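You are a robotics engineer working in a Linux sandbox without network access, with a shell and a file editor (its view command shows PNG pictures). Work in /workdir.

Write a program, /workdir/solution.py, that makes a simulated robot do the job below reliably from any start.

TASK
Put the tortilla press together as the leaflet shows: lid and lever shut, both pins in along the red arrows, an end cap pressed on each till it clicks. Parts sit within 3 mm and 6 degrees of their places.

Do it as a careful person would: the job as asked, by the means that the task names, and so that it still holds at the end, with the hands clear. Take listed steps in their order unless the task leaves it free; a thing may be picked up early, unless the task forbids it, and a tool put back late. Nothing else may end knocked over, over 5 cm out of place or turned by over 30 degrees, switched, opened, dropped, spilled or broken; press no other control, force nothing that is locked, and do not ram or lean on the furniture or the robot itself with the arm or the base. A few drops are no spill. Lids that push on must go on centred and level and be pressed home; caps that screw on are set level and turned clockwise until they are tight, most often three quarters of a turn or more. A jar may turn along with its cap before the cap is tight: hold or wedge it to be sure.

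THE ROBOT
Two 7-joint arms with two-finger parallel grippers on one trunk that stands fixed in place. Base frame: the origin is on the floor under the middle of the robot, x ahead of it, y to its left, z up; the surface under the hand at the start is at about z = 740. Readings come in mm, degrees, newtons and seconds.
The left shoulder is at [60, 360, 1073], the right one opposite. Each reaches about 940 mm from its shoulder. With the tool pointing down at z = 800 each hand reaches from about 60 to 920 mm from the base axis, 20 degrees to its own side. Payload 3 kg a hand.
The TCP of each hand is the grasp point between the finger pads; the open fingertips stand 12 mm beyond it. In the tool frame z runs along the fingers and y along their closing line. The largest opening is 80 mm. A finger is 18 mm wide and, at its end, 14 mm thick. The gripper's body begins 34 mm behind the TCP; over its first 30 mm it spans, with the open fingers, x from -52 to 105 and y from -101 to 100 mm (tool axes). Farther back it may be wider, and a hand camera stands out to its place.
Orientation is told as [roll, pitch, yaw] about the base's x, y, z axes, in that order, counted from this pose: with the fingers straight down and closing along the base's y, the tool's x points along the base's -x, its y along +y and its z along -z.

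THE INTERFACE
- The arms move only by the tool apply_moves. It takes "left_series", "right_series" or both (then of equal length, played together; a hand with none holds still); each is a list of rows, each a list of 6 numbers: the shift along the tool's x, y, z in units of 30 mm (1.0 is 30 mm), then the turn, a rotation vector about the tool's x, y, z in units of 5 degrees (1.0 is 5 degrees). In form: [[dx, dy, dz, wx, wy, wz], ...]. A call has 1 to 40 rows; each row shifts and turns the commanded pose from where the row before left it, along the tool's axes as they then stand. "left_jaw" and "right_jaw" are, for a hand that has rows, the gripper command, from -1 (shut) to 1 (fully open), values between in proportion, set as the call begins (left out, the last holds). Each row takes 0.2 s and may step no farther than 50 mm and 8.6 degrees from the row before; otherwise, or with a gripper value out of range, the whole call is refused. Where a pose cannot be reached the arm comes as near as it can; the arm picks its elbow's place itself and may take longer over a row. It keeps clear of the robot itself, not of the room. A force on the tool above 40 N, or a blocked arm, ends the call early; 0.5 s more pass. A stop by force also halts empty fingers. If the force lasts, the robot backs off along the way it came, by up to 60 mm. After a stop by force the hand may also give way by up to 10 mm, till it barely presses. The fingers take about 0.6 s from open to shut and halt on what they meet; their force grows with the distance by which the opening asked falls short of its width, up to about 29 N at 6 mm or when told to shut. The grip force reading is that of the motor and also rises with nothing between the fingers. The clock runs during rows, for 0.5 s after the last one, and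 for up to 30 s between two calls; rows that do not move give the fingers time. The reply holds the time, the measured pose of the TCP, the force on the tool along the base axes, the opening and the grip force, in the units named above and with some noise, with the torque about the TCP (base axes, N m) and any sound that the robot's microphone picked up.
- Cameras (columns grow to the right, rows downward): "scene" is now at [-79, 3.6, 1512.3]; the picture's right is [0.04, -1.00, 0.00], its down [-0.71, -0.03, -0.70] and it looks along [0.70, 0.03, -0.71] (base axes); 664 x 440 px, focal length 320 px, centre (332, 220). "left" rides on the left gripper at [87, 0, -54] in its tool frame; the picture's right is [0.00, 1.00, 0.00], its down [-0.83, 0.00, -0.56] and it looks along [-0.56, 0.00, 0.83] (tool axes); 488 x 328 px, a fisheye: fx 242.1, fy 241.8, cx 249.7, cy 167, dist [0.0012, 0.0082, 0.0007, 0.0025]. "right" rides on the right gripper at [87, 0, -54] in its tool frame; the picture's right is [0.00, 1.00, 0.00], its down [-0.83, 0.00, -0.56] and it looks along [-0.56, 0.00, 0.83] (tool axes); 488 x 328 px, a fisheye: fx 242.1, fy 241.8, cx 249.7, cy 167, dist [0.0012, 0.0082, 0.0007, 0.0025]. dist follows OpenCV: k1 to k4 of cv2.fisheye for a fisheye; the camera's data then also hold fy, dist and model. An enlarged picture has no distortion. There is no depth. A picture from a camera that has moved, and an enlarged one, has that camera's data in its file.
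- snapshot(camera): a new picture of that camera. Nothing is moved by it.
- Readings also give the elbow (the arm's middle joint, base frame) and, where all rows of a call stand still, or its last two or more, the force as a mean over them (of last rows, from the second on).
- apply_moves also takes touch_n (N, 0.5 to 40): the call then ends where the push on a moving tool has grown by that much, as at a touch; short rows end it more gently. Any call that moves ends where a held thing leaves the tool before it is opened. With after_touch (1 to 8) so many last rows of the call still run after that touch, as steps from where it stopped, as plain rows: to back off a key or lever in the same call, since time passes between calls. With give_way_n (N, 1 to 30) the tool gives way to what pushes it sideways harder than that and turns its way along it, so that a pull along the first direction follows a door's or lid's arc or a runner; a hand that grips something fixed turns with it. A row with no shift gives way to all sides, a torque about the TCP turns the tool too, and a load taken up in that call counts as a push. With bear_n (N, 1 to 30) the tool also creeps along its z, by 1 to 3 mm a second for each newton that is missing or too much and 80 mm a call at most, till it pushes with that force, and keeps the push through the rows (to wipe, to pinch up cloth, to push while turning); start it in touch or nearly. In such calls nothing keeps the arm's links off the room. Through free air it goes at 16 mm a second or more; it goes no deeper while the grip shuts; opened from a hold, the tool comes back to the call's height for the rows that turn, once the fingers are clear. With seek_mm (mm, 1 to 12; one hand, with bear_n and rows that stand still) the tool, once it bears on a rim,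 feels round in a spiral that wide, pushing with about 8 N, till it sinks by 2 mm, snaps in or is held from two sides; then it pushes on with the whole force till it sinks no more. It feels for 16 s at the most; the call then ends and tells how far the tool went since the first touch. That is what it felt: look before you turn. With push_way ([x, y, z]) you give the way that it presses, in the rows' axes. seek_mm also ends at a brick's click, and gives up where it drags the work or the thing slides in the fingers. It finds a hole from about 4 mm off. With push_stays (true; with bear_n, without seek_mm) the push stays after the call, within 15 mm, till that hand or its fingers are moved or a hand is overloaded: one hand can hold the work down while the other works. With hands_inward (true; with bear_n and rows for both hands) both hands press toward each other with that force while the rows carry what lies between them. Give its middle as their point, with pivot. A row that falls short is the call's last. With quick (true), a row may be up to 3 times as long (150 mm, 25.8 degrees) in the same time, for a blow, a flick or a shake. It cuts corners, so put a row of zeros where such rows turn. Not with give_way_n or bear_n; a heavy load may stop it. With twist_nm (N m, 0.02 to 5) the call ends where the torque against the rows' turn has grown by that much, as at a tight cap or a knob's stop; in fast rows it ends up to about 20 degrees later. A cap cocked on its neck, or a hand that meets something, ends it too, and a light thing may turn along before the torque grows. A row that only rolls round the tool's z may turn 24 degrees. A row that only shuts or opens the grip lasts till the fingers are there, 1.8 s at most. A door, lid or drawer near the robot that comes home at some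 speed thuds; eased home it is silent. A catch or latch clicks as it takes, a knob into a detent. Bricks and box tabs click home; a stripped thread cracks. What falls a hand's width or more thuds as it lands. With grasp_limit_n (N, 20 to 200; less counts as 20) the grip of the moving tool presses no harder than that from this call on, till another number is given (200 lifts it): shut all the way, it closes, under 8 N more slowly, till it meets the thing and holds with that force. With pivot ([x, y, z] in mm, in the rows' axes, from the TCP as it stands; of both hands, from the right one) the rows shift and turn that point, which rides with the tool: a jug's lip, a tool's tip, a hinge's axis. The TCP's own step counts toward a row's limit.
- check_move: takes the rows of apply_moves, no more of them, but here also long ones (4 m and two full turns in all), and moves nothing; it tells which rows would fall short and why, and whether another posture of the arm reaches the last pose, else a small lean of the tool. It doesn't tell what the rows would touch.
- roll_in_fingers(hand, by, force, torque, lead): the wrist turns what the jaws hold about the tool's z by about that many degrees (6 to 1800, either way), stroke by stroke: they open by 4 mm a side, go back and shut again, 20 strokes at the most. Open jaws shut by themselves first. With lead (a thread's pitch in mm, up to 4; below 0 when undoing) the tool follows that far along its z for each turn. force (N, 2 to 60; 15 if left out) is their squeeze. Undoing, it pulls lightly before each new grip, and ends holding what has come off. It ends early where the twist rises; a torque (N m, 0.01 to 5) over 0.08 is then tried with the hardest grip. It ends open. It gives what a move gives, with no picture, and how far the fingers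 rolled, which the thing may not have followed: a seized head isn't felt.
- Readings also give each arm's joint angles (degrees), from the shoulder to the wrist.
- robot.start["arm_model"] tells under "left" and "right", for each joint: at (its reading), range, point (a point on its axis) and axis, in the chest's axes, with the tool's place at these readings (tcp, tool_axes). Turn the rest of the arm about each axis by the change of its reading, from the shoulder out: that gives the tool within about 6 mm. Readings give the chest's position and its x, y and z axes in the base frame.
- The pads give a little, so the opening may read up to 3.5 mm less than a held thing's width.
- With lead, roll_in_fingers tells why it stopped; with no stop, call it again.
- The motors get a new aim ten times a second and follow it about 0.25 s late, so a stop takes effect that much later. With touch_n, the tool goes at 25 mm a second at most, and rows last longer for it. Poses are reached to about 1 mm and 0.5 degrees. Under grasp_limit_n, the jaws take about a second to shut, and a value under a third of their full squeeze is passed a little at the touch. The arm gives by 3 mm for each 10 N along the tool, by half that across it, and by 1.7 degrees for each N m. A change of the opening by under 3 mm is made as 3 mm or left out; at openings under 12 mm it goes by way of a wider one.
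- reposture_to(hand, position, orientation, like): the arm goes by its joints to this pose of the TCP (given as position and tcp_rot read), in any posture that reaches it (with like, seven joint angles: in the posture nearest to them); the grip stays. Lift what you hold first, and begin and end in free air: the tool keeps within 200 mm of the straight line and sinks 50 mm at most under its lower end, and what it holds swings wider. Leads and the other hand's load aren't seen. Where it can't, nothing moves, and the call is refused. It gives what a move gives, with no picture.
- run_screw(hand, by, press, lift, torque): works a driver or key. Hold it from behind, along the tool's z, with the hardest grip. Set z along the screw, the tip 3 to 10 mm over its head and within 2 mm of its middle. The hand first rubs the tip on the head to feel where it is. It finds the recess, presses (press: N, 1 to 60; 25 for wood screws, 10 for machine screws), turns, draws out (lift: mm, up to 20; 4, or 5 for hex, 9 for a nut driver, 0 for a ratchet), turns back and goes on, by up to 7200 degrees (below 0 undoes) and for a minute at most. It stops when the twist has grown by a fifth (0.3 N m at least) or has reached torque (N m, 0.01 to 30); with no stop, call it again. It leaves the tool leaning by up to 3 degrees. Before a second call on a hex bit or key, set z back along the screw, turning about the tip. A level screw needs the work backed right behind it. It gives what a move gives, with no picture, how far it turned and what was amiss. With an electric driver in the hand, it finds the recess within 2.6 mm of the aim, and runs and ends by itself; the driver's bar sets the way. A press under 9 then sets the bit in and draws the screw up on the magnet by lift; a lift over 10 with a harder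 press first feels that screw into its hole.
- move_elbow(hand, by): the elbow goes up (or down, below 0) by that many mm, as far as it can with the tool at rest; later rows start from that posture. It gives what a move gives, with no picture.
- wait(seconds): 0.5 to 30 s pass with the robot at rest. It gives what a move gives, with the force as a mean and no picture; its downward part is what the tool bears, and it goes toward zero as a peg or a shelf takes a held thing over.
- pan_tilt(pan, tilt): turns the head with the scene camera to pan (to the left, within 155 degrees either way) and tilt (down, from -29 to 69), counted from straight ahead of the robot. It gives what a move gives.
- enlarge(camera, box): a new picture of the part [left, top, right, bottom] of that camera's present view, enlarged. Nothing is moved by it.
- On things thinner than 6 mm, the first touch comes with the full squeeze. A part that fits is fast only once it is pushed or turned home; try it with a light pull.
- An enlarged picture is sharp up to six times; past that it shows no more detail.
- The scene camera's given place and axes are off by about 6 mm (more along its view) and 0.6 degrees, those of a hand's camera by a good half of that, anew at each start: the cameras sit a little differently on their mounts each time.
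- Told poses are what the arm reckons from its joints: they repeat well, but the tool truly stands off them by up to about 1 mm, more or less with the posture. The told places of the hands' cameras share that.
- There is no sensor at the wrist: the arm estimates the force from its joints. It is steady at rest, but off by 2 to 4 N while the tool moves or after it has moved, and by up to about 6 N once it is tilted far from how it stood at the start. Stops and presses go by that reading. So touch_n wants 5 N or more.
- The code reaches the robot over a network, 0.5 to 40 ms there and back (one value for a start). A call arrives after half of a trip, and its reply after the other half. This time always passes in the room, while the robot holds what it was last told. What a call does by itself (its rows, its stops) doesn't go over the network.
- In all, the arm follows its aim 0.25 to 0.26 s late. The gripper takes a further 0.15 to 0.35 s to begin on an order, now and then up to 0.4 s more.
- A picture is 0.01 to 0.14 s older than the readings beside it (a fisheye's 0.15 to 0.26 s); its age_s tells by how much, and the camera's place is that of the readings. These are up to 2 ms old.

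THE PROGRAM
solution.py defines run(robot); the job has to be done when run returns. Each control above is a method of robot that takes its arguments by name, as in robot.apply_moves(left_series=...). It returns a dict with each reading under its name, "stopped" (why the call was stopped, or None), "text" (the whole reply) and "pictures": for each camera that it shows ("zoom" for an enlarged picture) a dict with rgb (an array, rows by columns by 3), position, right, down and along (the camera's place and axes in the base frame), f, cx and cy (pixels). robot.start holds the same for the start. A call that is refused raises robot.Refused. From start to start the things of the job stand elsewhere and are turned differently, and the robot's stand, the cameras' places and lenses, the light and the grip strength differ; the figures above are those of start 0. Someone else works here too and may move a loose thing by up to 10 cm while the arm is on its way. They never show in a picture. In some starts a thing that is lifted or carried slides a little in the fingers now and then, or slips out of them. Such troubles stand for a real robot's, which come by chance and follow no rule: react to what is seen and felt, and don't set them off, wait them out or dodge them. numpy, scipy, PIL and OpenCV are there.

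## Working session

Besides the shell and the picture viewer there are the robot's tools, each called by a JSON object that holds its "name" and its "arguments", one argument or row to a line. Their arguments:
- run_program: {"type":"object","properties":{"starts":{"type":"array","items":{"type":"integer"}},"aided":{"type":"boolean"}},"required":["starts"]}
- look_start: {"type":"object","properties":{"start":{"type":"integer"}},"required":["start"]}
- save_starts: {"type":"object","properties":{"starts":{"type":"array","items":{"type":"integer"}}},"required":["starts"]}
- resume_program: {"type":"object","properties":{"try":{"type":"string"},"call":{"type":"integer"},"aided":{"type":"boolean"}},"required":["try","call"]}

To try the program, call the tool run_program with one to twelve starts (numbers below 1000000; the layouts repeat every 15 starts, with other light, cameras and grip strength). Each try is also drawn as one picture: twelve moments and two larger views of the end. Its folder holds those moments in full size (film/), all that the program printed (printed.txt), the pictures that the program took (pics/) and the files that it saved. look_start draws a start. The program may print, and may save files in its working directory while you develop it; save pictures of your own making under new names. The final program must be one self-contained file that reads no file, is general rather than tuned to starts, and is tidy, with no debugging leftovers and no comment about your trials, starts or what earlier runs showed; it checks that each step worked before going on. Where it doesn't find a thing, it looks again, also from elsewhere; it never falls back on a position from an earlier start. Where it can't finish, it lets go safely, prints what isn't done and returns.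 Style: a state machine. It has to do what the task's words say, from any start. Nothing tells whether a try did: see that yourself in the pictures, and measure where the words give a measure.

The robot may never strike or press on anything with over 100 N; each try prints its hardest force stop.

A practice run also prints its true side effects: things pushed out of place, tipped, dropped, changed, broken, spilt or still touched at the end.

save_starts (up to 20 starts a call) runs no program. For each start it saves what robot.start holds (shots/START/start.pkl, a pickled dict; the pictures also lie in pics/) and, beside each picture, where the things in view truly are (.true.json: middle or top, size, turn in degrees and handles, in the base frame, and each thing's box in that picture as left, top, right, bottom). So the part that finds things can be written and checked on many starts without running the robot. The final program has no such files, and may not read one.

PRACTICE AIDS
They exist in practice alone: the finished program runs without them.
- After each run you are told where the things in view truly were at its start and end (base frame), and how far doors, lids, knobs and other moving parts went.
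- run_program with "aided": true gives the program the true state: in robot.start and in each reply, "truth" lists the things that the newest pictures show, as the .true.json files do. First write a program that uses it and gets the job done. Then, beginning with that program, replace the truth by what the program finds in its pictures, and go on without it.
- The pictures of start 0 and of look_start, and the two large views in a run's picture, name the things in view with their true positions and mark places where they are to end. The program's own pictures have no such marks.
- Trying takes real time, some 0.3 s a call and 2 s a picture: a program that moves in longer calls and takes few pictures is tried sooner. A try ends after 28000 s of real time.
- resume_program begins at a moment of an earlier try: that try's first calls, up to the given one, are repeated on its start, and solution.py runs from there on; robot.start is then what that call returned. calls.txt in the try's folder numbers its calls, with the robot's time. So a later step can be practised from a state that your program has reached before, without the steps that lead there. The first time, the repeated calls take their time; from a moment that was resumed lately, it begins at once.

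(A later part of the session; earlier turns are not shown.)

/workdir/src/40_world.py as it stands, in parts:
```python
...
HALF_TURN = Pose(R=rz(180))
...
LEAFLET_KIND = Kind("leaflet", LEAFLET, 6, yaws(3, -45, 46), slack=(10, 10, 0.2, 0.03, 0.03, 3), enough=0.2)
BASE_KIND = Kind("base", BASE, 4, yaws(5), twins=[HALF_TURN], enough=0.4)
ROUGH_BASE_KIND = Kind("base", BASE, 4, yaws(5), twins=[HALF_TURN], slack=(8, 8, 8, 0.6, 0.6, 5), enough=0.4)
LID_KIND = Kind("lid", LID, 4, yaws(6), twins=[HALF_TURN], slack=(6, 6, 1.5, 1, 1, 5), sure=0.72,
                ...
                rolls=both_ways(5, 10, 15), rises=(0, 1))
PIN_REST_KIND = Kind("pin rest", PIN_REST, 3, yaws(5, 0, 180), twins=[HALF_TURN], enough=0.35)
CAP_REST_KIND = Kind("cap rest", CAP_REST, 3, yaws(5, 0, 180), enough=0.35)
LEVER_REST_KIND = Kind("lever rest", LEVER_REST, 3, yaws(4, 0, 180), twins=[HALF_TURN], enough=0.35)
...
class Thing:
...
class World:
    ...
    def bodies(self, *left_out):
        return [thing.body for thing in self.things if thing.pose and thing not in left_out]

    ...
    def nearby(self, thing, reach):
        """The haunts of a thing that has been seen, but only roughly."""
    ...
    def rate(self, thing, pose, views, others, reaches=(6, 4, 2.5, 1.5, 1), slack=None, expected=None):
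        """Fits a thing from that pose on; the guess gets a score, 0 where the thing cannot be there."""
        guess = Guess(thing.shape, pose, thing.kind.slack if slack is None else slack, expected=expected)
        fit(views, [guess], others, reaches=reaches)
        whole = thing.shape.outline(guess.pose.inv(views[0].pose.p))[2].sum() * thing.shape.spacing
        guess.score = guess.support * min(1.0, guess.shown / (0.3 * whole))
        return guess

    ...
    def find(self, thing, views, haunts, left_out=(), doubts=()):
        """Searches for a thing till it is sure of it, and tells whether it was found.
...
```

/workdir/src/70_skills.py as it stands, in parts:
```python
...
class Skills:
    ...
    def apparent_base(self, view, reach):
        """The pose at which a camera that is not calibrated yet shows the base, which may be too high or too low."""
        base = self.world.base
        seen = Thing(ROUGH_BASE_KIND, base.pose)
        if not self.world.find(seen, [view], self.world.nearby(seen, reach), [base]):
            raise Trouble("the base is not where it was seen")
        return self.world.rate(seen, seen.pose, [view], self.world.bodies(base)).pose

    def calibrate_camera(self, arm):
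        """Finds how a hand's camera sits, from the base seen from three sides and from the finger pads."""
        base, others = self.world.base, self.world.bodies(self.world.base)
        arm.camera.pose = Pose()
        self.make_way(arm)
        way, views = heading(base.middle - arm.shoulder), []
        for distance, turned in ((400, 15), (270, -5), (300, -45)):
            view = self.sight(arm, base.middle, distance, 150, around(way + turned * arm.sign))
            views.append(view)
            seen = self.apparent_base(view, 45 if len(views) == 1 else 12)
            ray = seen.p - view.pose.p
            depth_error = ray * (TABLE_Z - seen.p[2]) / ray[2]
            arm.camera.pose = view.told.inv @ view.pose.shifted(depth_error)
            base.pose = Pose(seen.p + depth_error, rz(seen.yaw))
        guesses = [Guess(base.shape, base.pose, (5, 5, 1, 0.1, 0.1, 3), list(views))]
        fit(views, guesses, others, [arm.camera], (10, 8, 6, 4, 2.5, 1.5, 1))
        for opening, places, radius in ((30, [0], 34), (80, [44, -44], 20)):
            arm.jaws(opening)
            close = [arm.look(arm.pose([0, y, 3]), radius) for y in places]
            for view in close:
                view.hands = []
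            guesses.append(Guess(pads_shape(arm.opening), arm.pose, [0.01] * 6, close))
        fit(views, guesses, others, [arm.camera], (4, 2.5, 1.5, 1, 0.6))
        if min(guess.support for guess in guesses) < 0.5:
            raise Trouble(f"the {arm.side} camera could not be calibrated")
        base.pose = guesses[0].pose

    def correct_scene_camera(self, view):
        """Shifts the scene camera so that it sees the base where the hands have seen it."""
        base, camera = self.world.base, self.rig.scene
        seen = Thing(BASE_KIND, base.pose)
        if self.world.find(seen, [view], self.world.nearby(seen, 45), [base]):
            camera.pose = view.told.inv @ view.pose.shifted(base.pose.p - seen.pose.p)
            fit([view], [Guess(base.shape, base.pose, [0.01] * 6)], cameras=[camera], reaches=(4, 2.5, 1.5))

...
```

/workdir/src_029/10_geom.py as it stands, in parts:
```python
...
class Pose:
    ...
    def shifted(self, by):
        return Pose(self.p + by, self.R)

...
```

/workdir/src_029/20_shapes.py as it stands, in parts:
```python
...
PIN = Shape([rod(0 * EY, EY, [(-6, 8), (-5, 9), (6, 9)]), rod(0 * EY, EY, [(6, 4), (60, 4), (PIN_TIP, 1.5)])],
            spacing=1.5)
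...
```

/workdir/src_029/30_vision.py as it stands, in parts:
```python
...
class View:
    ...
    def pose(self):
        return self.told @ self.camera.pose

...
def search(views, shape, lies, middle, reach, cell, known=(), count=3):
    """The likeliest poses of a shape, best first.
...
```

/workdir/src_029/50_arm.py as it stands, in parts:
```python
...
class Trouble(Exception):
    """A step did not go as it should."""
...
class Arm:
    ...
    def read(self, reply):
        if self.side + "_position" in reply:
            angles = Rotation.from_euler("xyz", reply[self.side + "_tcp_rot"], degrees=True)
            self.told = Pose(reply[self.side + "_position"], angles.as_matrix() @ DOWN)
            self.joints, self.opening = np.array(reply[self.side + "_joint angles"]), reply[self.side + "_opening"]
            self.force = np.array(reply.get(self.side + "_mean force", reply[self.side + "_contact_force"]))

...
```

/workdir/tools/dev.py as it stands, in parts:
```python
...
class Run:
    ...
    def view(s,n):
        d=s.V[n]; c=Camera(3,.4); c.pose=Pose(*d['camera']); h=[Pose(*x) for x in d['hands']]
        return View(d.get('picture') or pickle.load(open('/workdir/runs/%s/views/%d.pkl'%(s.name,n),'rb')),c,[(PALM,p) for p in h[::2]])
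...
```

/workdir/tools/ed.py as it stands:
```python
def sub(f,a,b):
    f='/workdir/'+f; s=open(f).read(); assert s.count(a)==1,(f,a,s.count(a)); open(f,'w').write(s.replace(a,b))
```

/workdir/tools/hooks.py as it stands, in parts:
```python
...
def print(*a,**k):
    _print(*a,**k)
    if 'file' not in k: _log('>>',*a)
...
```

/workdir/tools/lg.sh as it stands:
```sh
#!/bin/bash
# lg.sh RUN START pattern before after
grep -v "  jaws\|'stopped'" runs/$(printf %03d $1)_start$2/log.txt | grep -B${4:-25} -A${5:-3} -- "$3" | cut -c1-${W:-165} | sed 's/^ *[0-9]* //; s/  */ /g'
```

```bash
cd /workdir && python3 - <<'E'
import sys; sys.path.insert(0,'tools')
from ed import sub
sub('src/40_world.py','''twins=[HALF_TURN], enough=0.4)
ROUGH''','''twins=[HALF_TURN], enough=0.35)
ROUGH''')
sub('src/70_skills.py','''        """The pose at which a camera that is not calibrated yet shows the base, which may be too high or too low."""
        base = self.world.base
        seen = Thing(ROUGH_BASE_KIND, base.pose)
        if not self.world.find(seen, [view], self.world.nearby(seen, reach), [base]):
            raise Trouble("the base is not where it was seen")
        return self.world.rate(seen, seen.pose, [view], self.world.bodies(base)).pose
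''','''        """The pose, maybe too high or too low, at which a camera that is not calibrated shows the base; or None."""
        base = self.world.base
        seen = Thing(ROUGH_BASE_KIND, base.pose)
        if not self.world.find(seen, [view], self.world.nearby(seen, reach), [base]):
            return None
        return self.world.rate(seen, seen.pose, [view], self.world.bodies(base)).pose
''')
sub('src/70_skills.py','''            ray = seen.p - view.pose.p
''','''            if seen is None:
                raise Trouble("the base is not where it was seen")
            ray = seen.p - view.pose.p
''')
sub('src/70_skills.py','''        seen = Thing(BASE_KIND, base.pose)
        if self.world.find(seen, [view], self.world.nearby(seen, 45), [base]):
            camera.pose = view.told.inv @ view.pose.shifted(base.pose.p - seen.pose.p)
''','''        seen = self.apparent_base(view, 45)
        if seen:
            camera.pose = view.told.inv @ view.pose.shifted(base.pose.p - seen.p)
''')
E
for x in "26 63" "29 69" "29 73" "29 74"; do echo "== $x"; W=150 tools/lg.sh $x "base is not where" 16 3 | head -24; done
```

```text
== 26 63
RESUME done 0 call 54 MB 198
 travel left (711.8, 164.4, 959.7 | 180.0, 0.0, 163.3) e [0.4 0.7 0.3]
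 fit v[16] BASE 0.76 1426mm d(2.3,0.2)
 fit v[16] BASE 0.59 1488mm d(3.5,0.3)
 fit v[16] BASE 0.76 1426mm d(0.2,0.0)
 fit v[16] BASE 0.76 1426mm d(0.0,0.0)
 press (785.9, 143.5, 740.2 | -0.0, -0.0, -97.5) truth-est [-1. 0.4 -0.2]
PLAN done 0 call 57 MB 198
MOVE_BASE done 0 call 57 MB 198
 travel left (686.4, 156.5, 896.3 | 180.0, 0.0, -7.5) e [ 1.2 0.1 -1.7]
 fit v[17] BASE 0.77 851mm d(0.4,0.0)
 fit v[17] BASE 0.77 851mm d(0.1,0.0)
 press (785.8, 143.3, 740.5 | -0.0, -0.0, -97.5) truth-est [-0.9 0.6 -0.5]
 feel left (686.3, 156.4, 836.5 | 180.0, 0.0, -7.5) e [-0.8 -0.2 -0.1] F [-1.2 0.38 0.05]
 fit v[18] BASE 0.08 834mm d(1.9,0.2)
 fit v[18] BASE 0.08 831mm d(0.7,0.1)
>> Setback: the base is not where it was seen.
RECOVER done 0 call 67 MB 198
 feel left (686.5, 156.2, 887.0 | -179.9, 0.1, -7.3) e [ 0.1 0.3 -0.3] F [-1.54 0.95 1.35]
SURVEY done 0 call 69 MB 198
== 29 69
RESUME done 0 call 56 MB 191
 travel left (626.8, 125.1, 959.8 | 180.0, 0.0, 157.5) e [ 2. 0.5 -1.6]
 fit v[16] BASE 0.71 1547mm d(0.6,0.1)
 fit v[16] BASE 0.46 1679mm d(1.9,0.0)
 fit v[16] BASE 0.71 1547mm d(0.3,0.0)
 fit v[16] BASE 0.71 1547mm d(0.1,0.0)
 press (697.0, 96.5, 739.6 | -0.0, 0.0, -58.5) truth-est [-0.2 -1. 0.4]
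PLAN done 0 call 59 MB 191
MOVE_BASE done 0 call 59 MB 191
 travel left (611.4, 44.0, 895.6 | -180.0, 0.0, 31.5) e [0.3 0. 0.4]
 fit v[17] BASE 0.77 854mm d(0.9,0.0)
 fit v[17] BASE 0.77 854mm d(0.1,0.0)
 press (697.3, 97.0, 740.1 | -0.0, 0.0, -58.5) truth-est [-0.5 -1.5 -0.1]
 feel left (611.8, 44.6, 836.1 | -180.0, 0.0, 31.5) e [-1. -0.3 -0.5] F [-1.15 -1.24 -0.31]
 fit v[18] BASE 0.08 842mm d(1.2,0.6)
 fit v[18] BASE 0.08 845mm d(0.9,0.2)
>> Setback: the base is not where it was seen.
RECOVER done 0 call 69 MB 191
 feel left (612.2, 44.7, 886.0 | -179.9, 0.0, 31.3) e [ 0. 0. -0.3] F [-0.2 0.85 -0.83]
SURVEY done 0 call 71 MB 191
== 29 73
 fit v[21, 22, 23, 24] LID 0.85 3988mm d(0.4,0.1)
 fit v[24] LID 0.89 910mm d(0.3,0.1)
 at lid (778.6, 339.7, 740.9 | -0.0, 0.1, -119.5) truth-est [ 0.7 -0.5 -0.9]
 feel left (789.1, 333.7, 787.9 | 179.9, -0.0, 150.5) e [ 0.3 -0.4 0.3] F [0.24 0.3 1.76]
 feel left (789.1, 333.7, 767.9 | 179.9, -0.0, 150.5) e [0.1 0.2 0.5] F [ 0.95 -0.73 2.11]
 feel left (789.1, 333.4, 792.8 | 179.8, 0.1, 150.6) e [-0.5 0.3 0.3] F [ 0.16 -0.61 -3.41]
 travel left (777.2, 320.6, 812.0 | 179.9, 0.1, -179.9) e [ 0.3 -0.4 0.9]
 feel left (777.2, 320.6, 763.0 | 179.9, 0.1, -179.9) touch e [ 0.6 -0.5 5. ] F [-0.5 0.4 -1.3]
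>> Setback: the lid had to be laid down elsewhere first.
PLAN done 0 call 126 MB 196
FETCH done 0 call 126 MB 196
 travel left (558.4, 161.4, 959.1 | 180.0, 0.0, 158.3) e [-0.3 1.5 -0.2]
 fit v[25] BASE 0.16 1581mm d(1.2,0.4)
 fit v[25] BASE 0.15 1519mm d(0.2,0.7)
 fit v[25] BASE 0.12 1654mm d(2.5,0.2)
 fit v[25] BASE 0.13 1634mm d(2.3,0.6)
>> Setback: the base is not where it was seen.
RECOVER done 0 call 129 MB 196
SURVEY done 0 call 129 MB 196
CALIBRATE done 0 call 138 MB 198
== 29 74
RESUME done 0 call 56 MB 196
 travel left (704.9, 233.9, 959.8 | -180.0, 0.0, 168.9) e [ 1.5 0.8 -0.2]
 fit v[16] BASE 0.77 1575mm d(1.8,0.2)
 fit v[16] BASE 0.52 1645mm d(3.0,0.3)
 fit v[16] BASE 0.77 1575mm d(0.3,0.0)
 fit v[16] BASE 0.77 1575mm d(0.1,0.0)
 press (777.5, 216.7, 739.5 | -0.0, -0.0, -67.0) truth-est [0.5 2.7 0.5]
PLAN done 0 call 59 MB 196
MOVE_BASE done 0 call 59 MB 196
 travel left (685.1, 177.6, 895.5 | 180.0, 0.0, 23.0) e [0.3 0.7 1.1]
 fit v[17] BASE 0.76 845mm d(1.3,0.1)
 fit v[17] BASE 0.75 848mm d(0.1,0.0)
 press (778.3, 217.4, 740.1 | -0.0, -0.0, -67.1) truth-est [-0.4 2. -0.1]
 feel left (685.8, 178.4, 836.1 | 180.0, 0.0, 22.9) e [-0.8 -0.5 -0.4] F [ 2.21 -1.44 0.89]
 fit v[18] BASE 0.11 825mm d(2.0,0.4)
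 fit v[18] BASE 0.12 822mm d(0.9,0.1)
>> Setback: the base is not where it was seen.
RECOVER done 0 call 69 MB 196
 feel left (686.2, 178.8, 886.9 | -179.8, 0.3, 22.6) e [ 0.3 0. -1. ] F [ 0.87 -1.63 -1.22]
SURVEY done 0 call 71 MB 196
```

```bash
cd /workdir && for d in runs/02[45]_start* runs/029_start*; do echo "${d#runs/}: $(cat $d/printed.txt | grep -v 'The lid lies\|put together' | sed 's/Setback: //' | cut -c1-60 | uniq -c | sed 's/  */ /g' | head -8 | tr '\n' ';')"; done
```

```text
024_start31:  1 the lever had to be laid down elsewhere first.;
024_start32: 
024_start33: 
024_start34:  1 the lever slipped out of the right hand.;
024_start35:  1 the lid slipped out of the left hand.;
024_start36: 
024_start37:  2 the cap does not go onto the pin.; 1 the cap has to be taken anew.; 1 the lever slipped out of the right hand.; 1 the cap does not go onto the pin.;
024_start38:  1 the lever had to be laid down elsewhere first.;
024_start39: 
024_start40: 
024_start41: 
024_start42:  1 the base is not where it was seen.; 1 the base had to be moved again.; 1 the lever had to be laid down elsewhere first.; 1 there is no place for the base where the hands can work.;
025_start43:  1 the lid had to be laid down elsewhere first.; 1 the lid slipped out of the left hand.; 1 the lever slipped out of the right hand.; 10 the lever is not where it was seen.; 1 Not done: lever, pin of the lever, cap of the lever.;
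025_start44:  1 the lid slipped out of the left hand.; 3 something is in the way of the lever.; 1 the lever slipped out of the right hand.; 1 the lever has to be taken anew.;
025_start45:  1 the lid slipped out of the left hand.; 1 the lever slipped out of the right hand.; 1 there is no free way for the right arm.; 12 there is no free way for the left arm.; 1 Not done: lever, pin of the lever, cap of the lever.;
025_start46:  1 the lid slipped out of the left hand.; 1 the lid is not in its seat.; 1 the lever had to be laid down elsewhere first.; 1 the lever slipped out of the right hand.; 1 the lever is not in its seat.; 1 the lever is not where it was seen.; 1 the lever is not in its seat.; 1 the lever is not where it was seen.;
025_start47:  1 the lid slipped out of the left hand.; 1 the lever is not where it was seen.; 1 the lever slipped out of the right hand.; 1 the lever is not in its seat.; 1 the right arm fell short by 51 mm and 13 degrees.;
025_start48:  1 the lid is not where it was seen.; 1 the lid slipped out of the left hand.; 10 the lid is not where it was seen.; 1 the lid is not in its seat.; 1 Not done: lid, pin of the lid, cap of the lid, lever, pin of;
025_start49:  1 the lid slipped out of the left hand.; 1 the lever slipped out of the right hand.;
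025_start50:  1 the lid slipped out of the left hand.; 1 the lid is not in its seat.; 1 the lid is not where it was seen.; 1 the lid is not in its seat.; 1 the lid is not where it was seen.; 1 the lid is not in its seat.; 1 the lid is not where it was seen.; 1 the lid is not in its seat.;
025_start51:  1 the lid slipped out of the left hand.; 1 the lid is not in its seat.; 1 the lid is not where it was seen.; 1 the lid is not in its seat.; 1 the lid is not where it was seen.; 1 the lid is not in its seat.; 1 the lid is not where it was seen.; 1 the lid is not in its seat.;
025_start52:  1 the lid slipped out of the left hand.; 1 the lid is not in its seat.; 1 the lever slipped out of the right hand.;
025_start53:  1 the lid slipped out of the left hand.; 1 the lever had to be laid down elsewhere first.; 1 the lever slipped out of the right hand.; 1 the lever is not in its seat.; 1 the lever is not where it was seen.; 1 the lever is not in its seat.; 1 the lever is not where it was seen.; 1 the lever is not in its seat.;
025_start54:  1 the lid slipped out of the left hand.; 1 the lever slipped out of the right hand.;
029_start67:  1 the lid is not where it was seen.; 1 the pin slipped out of the right hand.; 1 the pin is out of reach.; 3 the pin is not where it was seen.; 1 the pin of the lever is not in its seat.; 2 the pin is not where it was seen.; 1 the pin of the lever is not in its seat.; 3 the pin is not where it was seen.;
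029_start68:  1 the lid is not where it was seen.; 1 the lever had to be laid down elsewhere first.; 1 the pin slipped out of the right hand.; 3 the pin is out of reach.; 1 the pin is not where it was seen.; 1 the pin is out of reach.; 1 the pin is not where it was seen.; 2 the pin is out of reach.;
029_start69:  1 the base is not where it was seen.; 1 the base had to be moved again.; 1 the pin slipped out of the right hand.; 5 the pin is not where it was seen.; 1 the pin is out of reach.; 4 the pin is not where it was seen.; 1 Not done: pin of the lever, cap of the lever.;
029_start70:  13 the base is not where it was seen.; 1 Not done: lid, pin of the lid, cap of the lid, lever, pin of;
029_start71:  1 the pin slipped out of the right hand.; 2 the pin could not be lined up.; 1 the pin has to be taken anew.; 2 the pin is out of reach.; 1 the pin had to be laid down elsewhere first.; 6 the pin is out of reach.; 1 Not done: pin of the lever, cap of the lever.;
029_start72:  1 the lever had to be laid down elsewhere first.; 1 the pin slipped out of the right hand.; 2 the pin is out of reach.;
029_start73:  1 the lid had to be laid down elsewhere first.; 1 the base is not where it was seen.; 1 the base had to be moved again.; 1 the pin slipped out of the right hand.; 2 the pin is out of reach.; 4 the pin is not where it was seen.; 3 the pin is out of reach.; 1 Not done: pin of the lever, cap of the lever.;
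029_start74:  1 the base is not where it was seen.; 1 the base had to be moved again.; 1 the pin slipped out of the right hand.; 1 the pin is out of reach.; 1 the pin is not where it was seen.; 5 the pin is out of reach.; 1 the pin is not where it was seen.; 2 the pin is out of reach.;
029_start75:  1 the lid had to be laid down elsewhere first.; 1 the pin slipped out of the right hand.; 1 the pin is not where it was seen.;
029_start76:  1 the lever had to be laid down elsewhere first.; 1 the pin slipped out of the right hand.; 1 the pin is not where it was seen.; 1 the pin is out of reach.; 1 the pin is not where it was seen.; 1 the pin is out of reach.; 1 the pin is not where it was seen.; 1 the cap slipped out of the left hand.;
029_start77: 
029_start78:  1 the pin slipped out of the right hand.; 3 the pin is out of reach.;
```

```bash
cd /workdir && for s in 68 69 71 72 74 76 78; do echo "== $s"; grep -v "fit v\|jaws\|travel\|feel\|ears\|load\|press (\|PLAN\|CALIB\|RESUME\|RECOVER\|SURVEY\|reposture\|both\|'stopped'" runs/029_start$s/log.txt | sed -n '/DROP/,$p' | grep -v "at lever\|at cap\|seated\|CHECK\|PUT_CAP\|PUSH\|INSERT\|SET_DOWN\|heard" | cut -c7-130 | sed 's/  */ /g' | awk '{k=$1$2; if (k!=p || $1!="at") print; p=k}' | head -22; done
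```

```text
== 68
 DROP pin (564.1, -43.1, 829.6 | 179.9, 0.0, -90.1)
>> Setback: the pin slipped out of the right hand.
FETCH done 4 call 475 MB 243
 at pin (542.7, 0.7, 748.5 | -4.6, -0.0, -7.7) truth-est [ 0.2 -0.8 1. ]
FERRY done 4 call 481 MB 243
>> Setback: the pin is out of reach.
FETCH done 4 call 500 MB 243
 at pin (542.3, 0.8, 748.7 | -4.7, -0.1, -7.9) truth-est [ 0.5 -1. 0.8]
FERRY done 4 call 506 MB 243
>> Setback: the pin is out of reach.
FETCH done 4 call 525 MB 243
 at pin (542.6, 0.7, 748.5 | -4.6, -0.0, -7.8) truth-est [ 0.3 -0.8 1. ]
FERRY done 4 call 531 MB 243
>> Setback: the pin is out of reach.
FETCH done 4 call 550 MB 243
>> Setback: the pin is not where it was seen.
FETCH done 4 call 575 MB 243
 at pin (542.6, 0.8, 748.3 | -4.5, -0.1, -7.9) truth-est [ 0.3 -0.9 1.1]
FERRY done 4 call 581 MB 243
>> Setback: the pin is out of reach.
FETCH done 4 call 600 MB 243
>> Setback: the pin is not where it was seen.
== 69
 DROP pin (689.0, -90.2, 805.5 | 179.9, 0.4, -98.1)
>> Setback: the pin slipped out of the right hand.
FETCH done 4 call 430 MB 215
>> Setback: the pin is not where it was seen.
FETCH done 4 call 455 MB 215
>> Setback: the pin is not where it was seen.
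0e+01]
FETCH done 4 call 481 MB 215
>> Setback: the pin is not where it was seen.
FETCH done 4 call 506 MB 215
>> Setback: the pin is not where it was seen.
FETCH done 4 call 532 MB 215
>> Setback: the pin is not where it was seen.
FETCH done 4 call 557 MB 237
 at pin (823.6, -75.8, 749.8 | -5.3, 0.2, 69.3) truth-est [0.8 0. 0. ]
FERRY done 4 call 563 MB 237
>> Setback: the pin is out of reach.
0e+01]
FETCH done 4 call 583 MB 237
>> Setback: the pin is not where it was seen.
FETCH done 4 call 608 MB 237
>> Setback: the pin is not where it was seen.
== 71
 DROP pin (534.4, 45.8, 832.6 | -179.7, -0.2, -116.7)
>> Setback: the pin slipped out of the right hand.
FETCH done 4 call 392 MB 242
 at pin (522.7, 63.6, 749.6 | -5.4, -0.1, -37.1) truth-est [0. 1.2 0.3]
>> Setback: the pin could not be lined up.
>> Setback: the pin could not be lined up.
PUT_ASIDE done 4 call 536 MB 242
>> Setback: the pin has to be taken anew.
FETCH done 4 call 548 MB 242
 at pin (586.3, -400.8, 749.2 | -5.1, 0.3, -93.8) truth-est [ 0.4 -1.2 0.5]
FERRY done 4 call 554 MB 242
>> Setback: the pin is out of reach.
FETCH done 4 call 573 MB 242
 at pin (586.4, -401.0, 749.3 | -5.1, 0.2, -93.8) truth-est [ 0.2 -1. 0.4]
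FERRY done 4 call 579 MB 242
>> Setback: the pin is out of reach.
FETCH done 4 call 598 MB 242
 at pin (586.2, -401.2, 749.3 | -5.3, 0.2, -93.7) truth-est [ 0.5 -0.9 0.5]
FERRY done 4 call 604 MB 242
 at pin (586.3, -400.6, 749.8 | -5.0, 0.2, -93.6) truth-est [ 0.4 -1.4 -0.2]
>> Setback: the pin had to be laid down elsewhere first.
FETCH done 4 call 631 MB 242
== 72
 DROP pin (680.6, -135.1, 814.3 | 179.7, -0.1, -96.9)
>> Setback: the pin slipped out of the right hand.
FETCH done 4 call 452 MB 244
 at pin (666.5, -90.9, 749.1 | -4.6, -0.1, -7.0) truth-est [-1.2 0.7 0.3]
FERRY done 4 call 458 MB 244
>> Setback: the pin is out of reach.
FETCH done 4 call 477 MB 244
 at pin (666.5, -91.0, 749.0 | -4.7, -0.1, -7.1) truth-est [-1.3 0.8 0.5]
FERRY done 4 call 483 MB 244
>> Setback: the pin is out of reach.
FETCH done 4 call 502 MB 244
 at pin (666.2, -91.0, 749.5 | -5.1, -0.1, -7.2) truth-est [-1.1 0.9 0.2]
FETCH done 5 call 573 MB 244
CENTRE done 6 call 652 MB 244
>> The lid lies 1.1 mm and the lever 0.3 mm off the middle.
FINISH done 6 call 658 MB 244
>> The press is put together.
== 74
 DROP pin (696.7, 18.2, 822.6 | -174.2, 0.1, -90.7)
>> Setback: the pin slipped out of the right hand.
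FETCH done 4 call 429 MB 213
 at pin (715.1, 80.4, 762.7 | -8.3, 0.1, 131.5) truth-est [ 4.4 -1.3 -6.3]
FERRY done 4 call 436 MB 213
>> Setback: the pin is out of reach.
FETCH done 4 call 456 MB 213
>> Setback: the pin is not where it was seen.
FETCH done 4 call 483 MB 213
 at pin (714.9, 79.5, 762.4 | -9.3, 0.1, 131.9) truth-est [ 4.5 -0.4 -5.5]
FERRY done 4 call 491 MB 213
>> Setback: the pin is out of reach.
FETCH done 4 call 510 MB 213
 at pin (715.4, 80.4, 762.7 | -7.9, 0.1, 131.2) truth-est [ 4.3 -1.5 -6.5]
FERRY done 4 call 517 MB 213
>> Setback: the pin is out of reach.
FETCH done 4 call 537 MB 213
 at pin (714.7, 80.1, 763.3 | -9.5, 0.3, 132.1) truth-est [ 4.6 -0.9 -6.2]
FERRY done 4 call 544 MB 213
>> Setback: the pin is out of reach.
FETCH done 4 call 563 MB 213
 at pin (730.2, 89.8, 760.8 | -2.2, -0.3, 128.0) truth-est [ -9.1 -12. -7.6]
== 76
 DROP pin (706.0, -128.7, 813.1 | -180.0, 0.6, -99.1)
>> Setback: the pin slipped out of the right hand.
FETCH done 4 call 479 MB 218
>> Setback: the pin is not where it was seen.
FETCH done 4 call 504 MB 235
 at pin (680.7, -82.4, 749.2 | -4.5, 0.4, -38.1) truth-est [-0.5 1.4 0.2]
FERRY done 4 call 510 MB 235
>> Setback: the pin is out of reach.
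FETCH done 4 call 530 MB 235
>> Setback: the pin is not where it was seen.
FETCH done 4 call 555 MB 235
 at pin (681.0, -82.4, 748.9 | -4.4, 0.4, -38.0) truth-est [-0.7 1.4 0.5]
FERRY done 4 call 561 MB 235
>> Setback: the pin is out of reach.
FETCH done 4 call 580 MB 235
>> Setback: the pin is not where it was seen.
FETCH done 4 call 606 MB 236
 at pin (680.8, -82.3, 749.6 | -4.6, 0.4, -38.1) truth-est [-0.5 1.4 -0.2]
FETCH done 5 call 677 MB 236
 DROP cap (610.6, 208.0, 834.1 | 179.7, -35.3, -109.7)
>> Setback: the cap slipped out of the left hand.
FETCH done 5 call 727 MB 236
== 78
 DROP pin (653.8, -23.7, 818.3 | -179.9, 0.4, -98.0)
>> Setback: the pin slipped out of the right hand.
FETCH done 4 call 423 MB 241
 at pin (633.3, -13.5, 748.8 | -4.2, -0.0, -18.5) truth-est [ 1. -0.3 0.4]
FERRY done 4 call 429 MB 241
>> Setback: the pin is out of reach.
FETCH done 4 call 448 MB 241
 at pin (633.3, -13.5, 748.8 | -4.3, -0.0, -18.6) truth-est [ 1. -0.4 0.4]
FERRY done 4 call 454 MB 241
>> Setback: the pin is out of reach.
FETCH done 4 call 473 MB 241
 at pin (633.5, -13.4, 748.6 | -4.4, -0.0, -18.7) truth-est [ 0.8 -0.4 0.8]
FERRY done 4 call 479 MB 241
>> Setback: the pin is out of reach.
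FETCH done 4 call 499 MB 241
 at pin (633.0, -13.5, 749.3 | -4.5, -0.1, -18.7) truth-est [ 1.2 -0.3 0.1]
FETCH done 5 call 570 MB 241
CENTRE done 6 call 647 MB 241
>> The lid lies 1.0 mm and the lever 0.0 mm off the middle.
FINISH done 6 call 653 MB 241
>> The press is put together.
```

```bash
cd /workdir && W=150 tools/lg.sh 29 71 "could not be lined up" 62 0 | grep -v "fit v.*BASE\|ears" | head -62
```

```text
 fit v[67, 68] PIN 0.48 438mm d(7.1,0.8)
 fit v[67, 68] PIN 0.49 437mm d(4.2,1.2)
 fit v[67, 68] PIN 0.42 434mm d(1.2,1.4)
 fit v[67, 68] PIN 0.48 434mm d(0.6,3.4)
 fit v[67, 68] PIN 0.74 391mm d(0.3,1.0)
 fit v[67, 68] PIN 0.74 391mm d(3.9,0.8)
 fit v[67, 68] PIN 0.73 401mm d(3.8,1.9)
 fit v[67, 68] PIN 0.74 391mm d(0.3,3.5)
 fit v[67, 68] PIN 0.74 390mm d(0.0,4.1)
 fit v[68] PIN 0.76 194mm d(0.1,0.0)
 at pin (522.7, 63.6, 749.6 | -5.4, -0.1, -37.1) truth-est [0. 1.2 0.3]
 travel right (527.8, 70.6, 843.7 | -179.9, -5.4, -127.1) e [-1.4 -0.2 -2.3]
 fit v[67, 68, 69] PIN 0.75 622mm d(1.8,0.8)
 fit v[67, 68, 69] PIN 0.75 622mm d(4.0,0.8)
 fit v[67, 68, 69] PIN 0.75 622mm d(4.7,0.8)
 fit v[67, 68, 69] PIN 0.75 622mm d(1.8,3.7)
 fit v[67, 68, 69] PIN 0.65 625mm d(1.9,3.2)
 fit v[69] PIN 0.83 234mm d(0.2,0.2)
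 at pin (522.0, 64.8, 750.9 | -4.8, -0.1, -36.9) truth-est [ 0.8 -0.1 -1.3]
 feel right (523.6, 67.0, 783.7 | -179.9, -4.8, -126.9) e [0.5 0.1 1. ] F [-1.67 -0.38 -0.8 ]
 fit v[67, 68, 69, 70] PIN 0.79 854mm d(0.3,0.0)
 fit v[67, 68, 69, 70] PIN 0.79 854mm d(4.1,0.0)
 fit v[67, 68, 69, 70] PIN 0.79 854mm d(3.9,0.0)
 fit v[67, 68, 69, 70] PIN 0.79 854mm d(0.3,4.0)
 fit v[67, 68, 69, 70] PIN 0.79 854mm d(0.3,4.0)
 fit v[70] PIN 0.92 232mm d(0.2,0.1)
 at pin (521.9, 64.9, 751.1 | -4.9, -0.1, -36.9) truth-est [ 0.9 -0.2 -1.5]
 feel right (523.0, 66.5, 774.0 | -179.9, -4.9, -126.9) e [-0.1 -0.3 -0.1] F [-0.32 -0.55 -1.4 ]
 feel right (522.0, 65.1, 754.1 | -179.9, -4.9, -126.9) e [-0. -0.2 0.5] F [-2.01 -2.25 -0.17]
 feel right (522.1, 65.8, 779.3 | -179.9, -5.2, -126.9) e [ 0.6 -0.2 -0.2] F [-1.79 -1.87 -4.11]
INSERT_PIN done 4 call 423 MB 242
 travel right (505.0, 69.0, 838.8 | -180.0, -0.3, -119.3) e [-0.7 -0.6 0.3]
 fit v[71] PIN 0.62
 load (-1.2, -1.7, 1.9 | -3.3, 0.1, 1.9)
 feel right (513.4, 81.4, 802.2 | 180.0, 3.3, -121.2) e [0.1 0.2 0.8] F [-1.64 0.38 -1.35]
 fit v[72] PIN 0.68
 load (0.0, 5.4, -3.6 | -11.0, 0.1, 0.7)
 feel right (507.8, 74.9, 806.7 | 180.0, 11.0, -120.0) e [ 0.3 0.2 -0.1] F [-0.14 -1.06 -2.08]
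 fit v[73] PIN 0.77
 load (0.3, 4.9, -3.4 | -14.6, 0.1, 0.2)
 fit v[74] PIN 0.80
 load (-0.0, 2.4, -1.9 | -12.1, 0.1, 0.4)
 fit v[75] PIN 0.78
 load (0.2, 4.0, -2.8 | -15.9, 0.2, 0.6)
 fit v[76] PIN 0.80
 load (-0.0, 1.9, -1.6 | -14.5, 0.1, 0.7)
 fit v[77] PIN 0.78
 load (-0.1, 1.8, -1.4 | -11.7, 0.1, 0.3)
>> Setback: the pin could not be lined up.
RECOVER done 4 call 464 MB 242
 feel right (509.2, 77.4, 854.8 | -180.0, 14.7, -120.0) e [ 0.8 0.9 -0.2] F [-0.72 -1.76 -1.12]
SURVEY done 4 call 465 MB 242
CALIBRATE done 4 call 474 MB 242
RESUME done 4 call 474 MB 242
 travel left (575.7, 146.1, 968.2 | 180.0, 0.0, 157.5) e [ 0.5 -0.2 -0.6]
 fit v[80] PRESS 0.81 1961mm d(3.9,0.4)
 fit v[80] PRESS 0.57 2089mm d(4.0,0.5)
 press (646.9, 114.8, 740.1 | 0.0, 0.0, -119.6) truth-est [-0. 0.7 -0.1] (-0.4, -0.1, 28.0 | -0.0, 0.0, -0.6) (1.0, -100.5, 61.0 | 0.0, -0.0,
INSERT_PIN done 4 call 479 MB 242
 travel right (503.2, 65.1, 840.0 | -180.0, 11.7, -120.0) e [ 0.2 -0.8 -2.1]
 fit v[81] PIN 0.74
 load (-0.0, 1.9, -1.6 | -15.9, 0.1, 0.6)
```

```bash
cd /workdir && for s in 69 76 68; do echo "== $s"; W=130 tools/lg.sh 29 $s "pin is not where" 300 0 | sed -n '/DROP/,$p' | awk '/FETCH/{f=1;n=0} f&&/travel/{print} f&&/fit v/{if($4>m)m=$4; v=$2$3; l=$0} /Setback/{if(f)print l; print; f=0}' | head -24; done; cat tools/views.py
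```

```text
== 69
>> Setback: the pin slipped out of the right hand.
 travel right (732.1, -69.3, 885.3 | -180.0, 0.0, -156.6) e [ 0.1 0. -0.2]
 travel right (746.7, -83.6, 885.3 | -180.0, 0.0, -112.1) e [-0. 0. -0.1]
 fit v[73, 74] PIN 0.37 415mm d(4.3,0.5)
>> Setback: the pin is not where it was seen.
 travel right (723.8, -67.9, 889.2 | -180.0, 0.0, -156.3) e [-0.6 -0.9 -0.5]
 travel right (738.5, -82.1, 889.2 | -180.0, 0.0, -112.0) e [-0.2 0.4 -0.4]
 fit v[80, 81] PIN 0.36 420mm d(2.4,1.7)
>> Setback: the pin is not where it was seen.
 travel right (724.0, -67.9, 889.2 | 180.0, 0.0, -156.3) e [-0.3 -0.8 1.9]
 travel right (738.3, -82.0, 889.2 | -180.0, -0.0, -112.5) e [-0.8 0.7 0.2]
 fit v[87, 88] PIN 0.32 432mm d(0.7,2.9)
>> Setback: the pin is not where it was seen.
 travel right (723.9, -67.9, 889.2 | -180.0, 0.0, -156.2) e [1.6 0.4 0.7]
 travel right (738.6, -82.1, 889.2 | -180.0, 0.0, -111.8) e [-0.1 -0.2 0. ]
 fit v[94, 95] PIN 0.35 434mm d(1.4,3.8)
>> Setback: the pin is not where it was seen.
 travel right (723.7, -68.0, 889.3 | -180.0, 0.0, -156.3) e [-0.4 0.2 0.4]
 travel right (738.5, -82.3, 889.3 | -180.0, 0.0, -111.7) e [ 0.5 -0.2 -0. ]
 fit v[101, 102] PIN 0.36 423mm d(3.9,1.8)
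>> Setback: the pin is not where it was seen.
 travel right (771.4, -75.4, 860.9 | -180.0, 0.0, -158.2) e [0.4 0.4 1.2]
 travel right (785.5, -90.1, 860.9 | -180.0, 0.0, -114.1) e [-0.2 0.1 0.2]
 fit v[108, 109] PIN_REST 0.67 434mm d(0.2,0.0)
== 76
>> Setback: the pin slipped out of the right hand.
 travel right (745.4, -176.1, 884.4 | 180.0, 0.0, -165.0) e [-0.3 -0.8 0.6]
 travel right (769.3, -196.0, 884.4 | 180.0, 0.0, -94.7) e [0.1 0. 0.2]
 fit v[77, 78] PIN 0.16 448mm d(1.1,4.0)
>> Setback: the pin is not where it was seen.
 travel right (676.6, -71.0, 859.3 | -180.0, 0.0, -154.9) e [-0.4 -0.3 -0.2]
 travel right (681.8, -40.5, 859.3 | 180.0, 0.0, 135.4) e [ 0.1 0.1 -0.3]
 fit v[85] PIN 0.87 170mm d(0.1,0.1)
>> Setback: the pin is out of reach.
 travel right (746.8, -176.0, 884.0 | -180.0, 0.0, -165.0) e [-0.3 0.3 -0.3]
 travel right (770.6, -196.0, 884.0 | -180.0, 0.0, -94.8) e [0.1 0.2 0.3]
 fit v[91, 92] PIN 0.15 450mm d(0.4,3.8)
>> Setback: the pin is not where it was seen.
 travel right (676.3, -70.8, 859.8 | -180.0, 0.0, -154.9) e [-0.4 0.1 -0.3]
 travel right (681.6, -40.2, 859.8 | 180.0, 0.0, 135.2) e [-0.1 -0.2 -0.6]
 fit v[99] PIN 0.87 167mm d(0.2,0.1)
>> Setback: the pin is out of reach.
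 travel right (746.2, -176.0, 884.2 | -180.0, 0.0, -165.0) e [-0.8 -0.5 -0.4]
 travel right (769.9, -195.9, 884.2 | -180.0, 0.0, -95.0) e [-0.4 -0.4 -0.8]
 fit v[105, 106] PIN 0.28 455mm d(2.0,3.4)
>> Setback: the pin is not where it was seen.
== 68
>> Setback: the pin slipped out of the right hand.
 travel right (524.5, 14.5, 861.8 | -180.0, 0.0, -141.1) e [ 0.3 0.3 -0.1]
 travel right (518.6, 34.6, 861.8 | 180.0, 0.0, 173.4) e [-0.4 -0. -0.4]
 fit v[81] PIN 0.72 218mm d(0.1,0.2)
>> Setback: the pin is out of reach.
 travel right (524.4, 14.5, 861.9 | -180.0, 0.0, -141.1) e [-0.6 -0.2 0.1]
 travel right (518.6, 34.5, 861.9 | 180.0, 0.0, 173.5) e [ 0.4 0.2 -0.8]
 fit v[88] PIN 0.73 218mm d(0.1,0.1)
>> Setback: the pin is out of reach.
 travel right (524.4, 14.5, 862.0 | 180.0, 0.0, -141.1) e [-0.1 0.3 0.3]
 travel right (518.6, 34.6, 862.0 | -180.0, 0.0, 173.2) e [ 0.4 -0. -0.1]
 fit v[95] PIN 0.72 218mm d(0.2,0.2)
>> Setback: the pin is out of reach.
 travel right (617.6, -146.2, 883.7 | -180.0, 0.0, -159.0) e [-0.5 -0.3 -0. ]
 travel right (656.7, -159.8, 883.7 | 180.0, 0.0, -59.2) e [ 0.6 -0.2 -0.3]
 fit v[101, 102] PIN 0.15 457mm d(1.1,4.7)
>> Setback: the pin is not where it was seen.
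 travel right (524.5, 14.5, 861.8 | -180.0, -0.0, -141.1) e [-0.1 0.6 0.3]
 travel right (518.6, 34.5, 861.8 | 180.0, 0.0, 173.5) e [-0.1 0. 0.2]
 fit v[109] PIN 0.73 218mm d(0.1,0.1)
>> Setback: the pin is out of reach.
 travel right (617.7, -146.2, 883.7 | -180.0, 0.0, -159.0) e [ 0.9 0.1 -1.5]
 travel right (656.9, -159.7, 883.7 | 180.0, 0.0, -59.2) e [-0.3 -0. -0.2]
 fit v[115, 116] PIN 0.17 465mm d(2.0,4.3)
import cv2,sys,numpy as np,glob
a=sys.argv[1].split('_'); d=glob.glob('/workdir/runs/%03d_start%s'%(int(a[0]),a[1] if a[1:] else '*'))[0]; cols=int(sys.argv[2]); sc=float(sys.argv[3])
ims=[]
for n in sys.argv[4:]:
    im=cv2.imread('%s/views/%s.jpg'%(d,n)); im=cv2.resize(im,None,fx=sc,fy=sc,interpolation=cv2.INTER_AREA); cv2.putText(im,n,(4,18),0,.6,(0,255,255),2); ims.append(im)
h=max(i.shape[0] for i in ims); w=max(i.shape[1] for i in ims)
ims=[cv2.copyMakeBorder(i,0,h-i.shape[0],0,w-i.shape[1],0) for i in ims]
while len(ims)%cols: ims.append(ims[0]*0)
cv2.imwrite('/workdir/v/a.png',np.vstack([np.hstack(ims[i:i+cols]) for i in range(0,len(ims),cols)]))
```

```bash
cd /workdir && python3 - <<'E'
import cv2,numpy as np
def L(s,n,crop=None,size=(400,400)):
    im=cv2.imread('runs/029_start%d/views/%d.jpg'%(s,n))
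    im=cv2.resize(im,size,interpolation=cv2.INTER_AREA); cv2.putText(im,'%d:%d'%(s,n),(4,18),0,.6,(0,255,255),2); return im
import re
log=open('runs/029_start74/log.txt').read(); log=log[log.index('DROP'):]
m=re.search(r'fit v\[(\d+), (\d+)\] PIN ',log); print(m.groups())
ims=[L(69,73),L(69,74),L(69,108),L(69,109),L(76,77),L(76,85),L(74,int(m.group(1))),L(74,int(m.group(2)))]
cv2.imwrite('v/a.png',np.vstack([np.hstack(ims[:4]),np.hstack(ims[4:])]))
E
```

```text
('72', '73')
```

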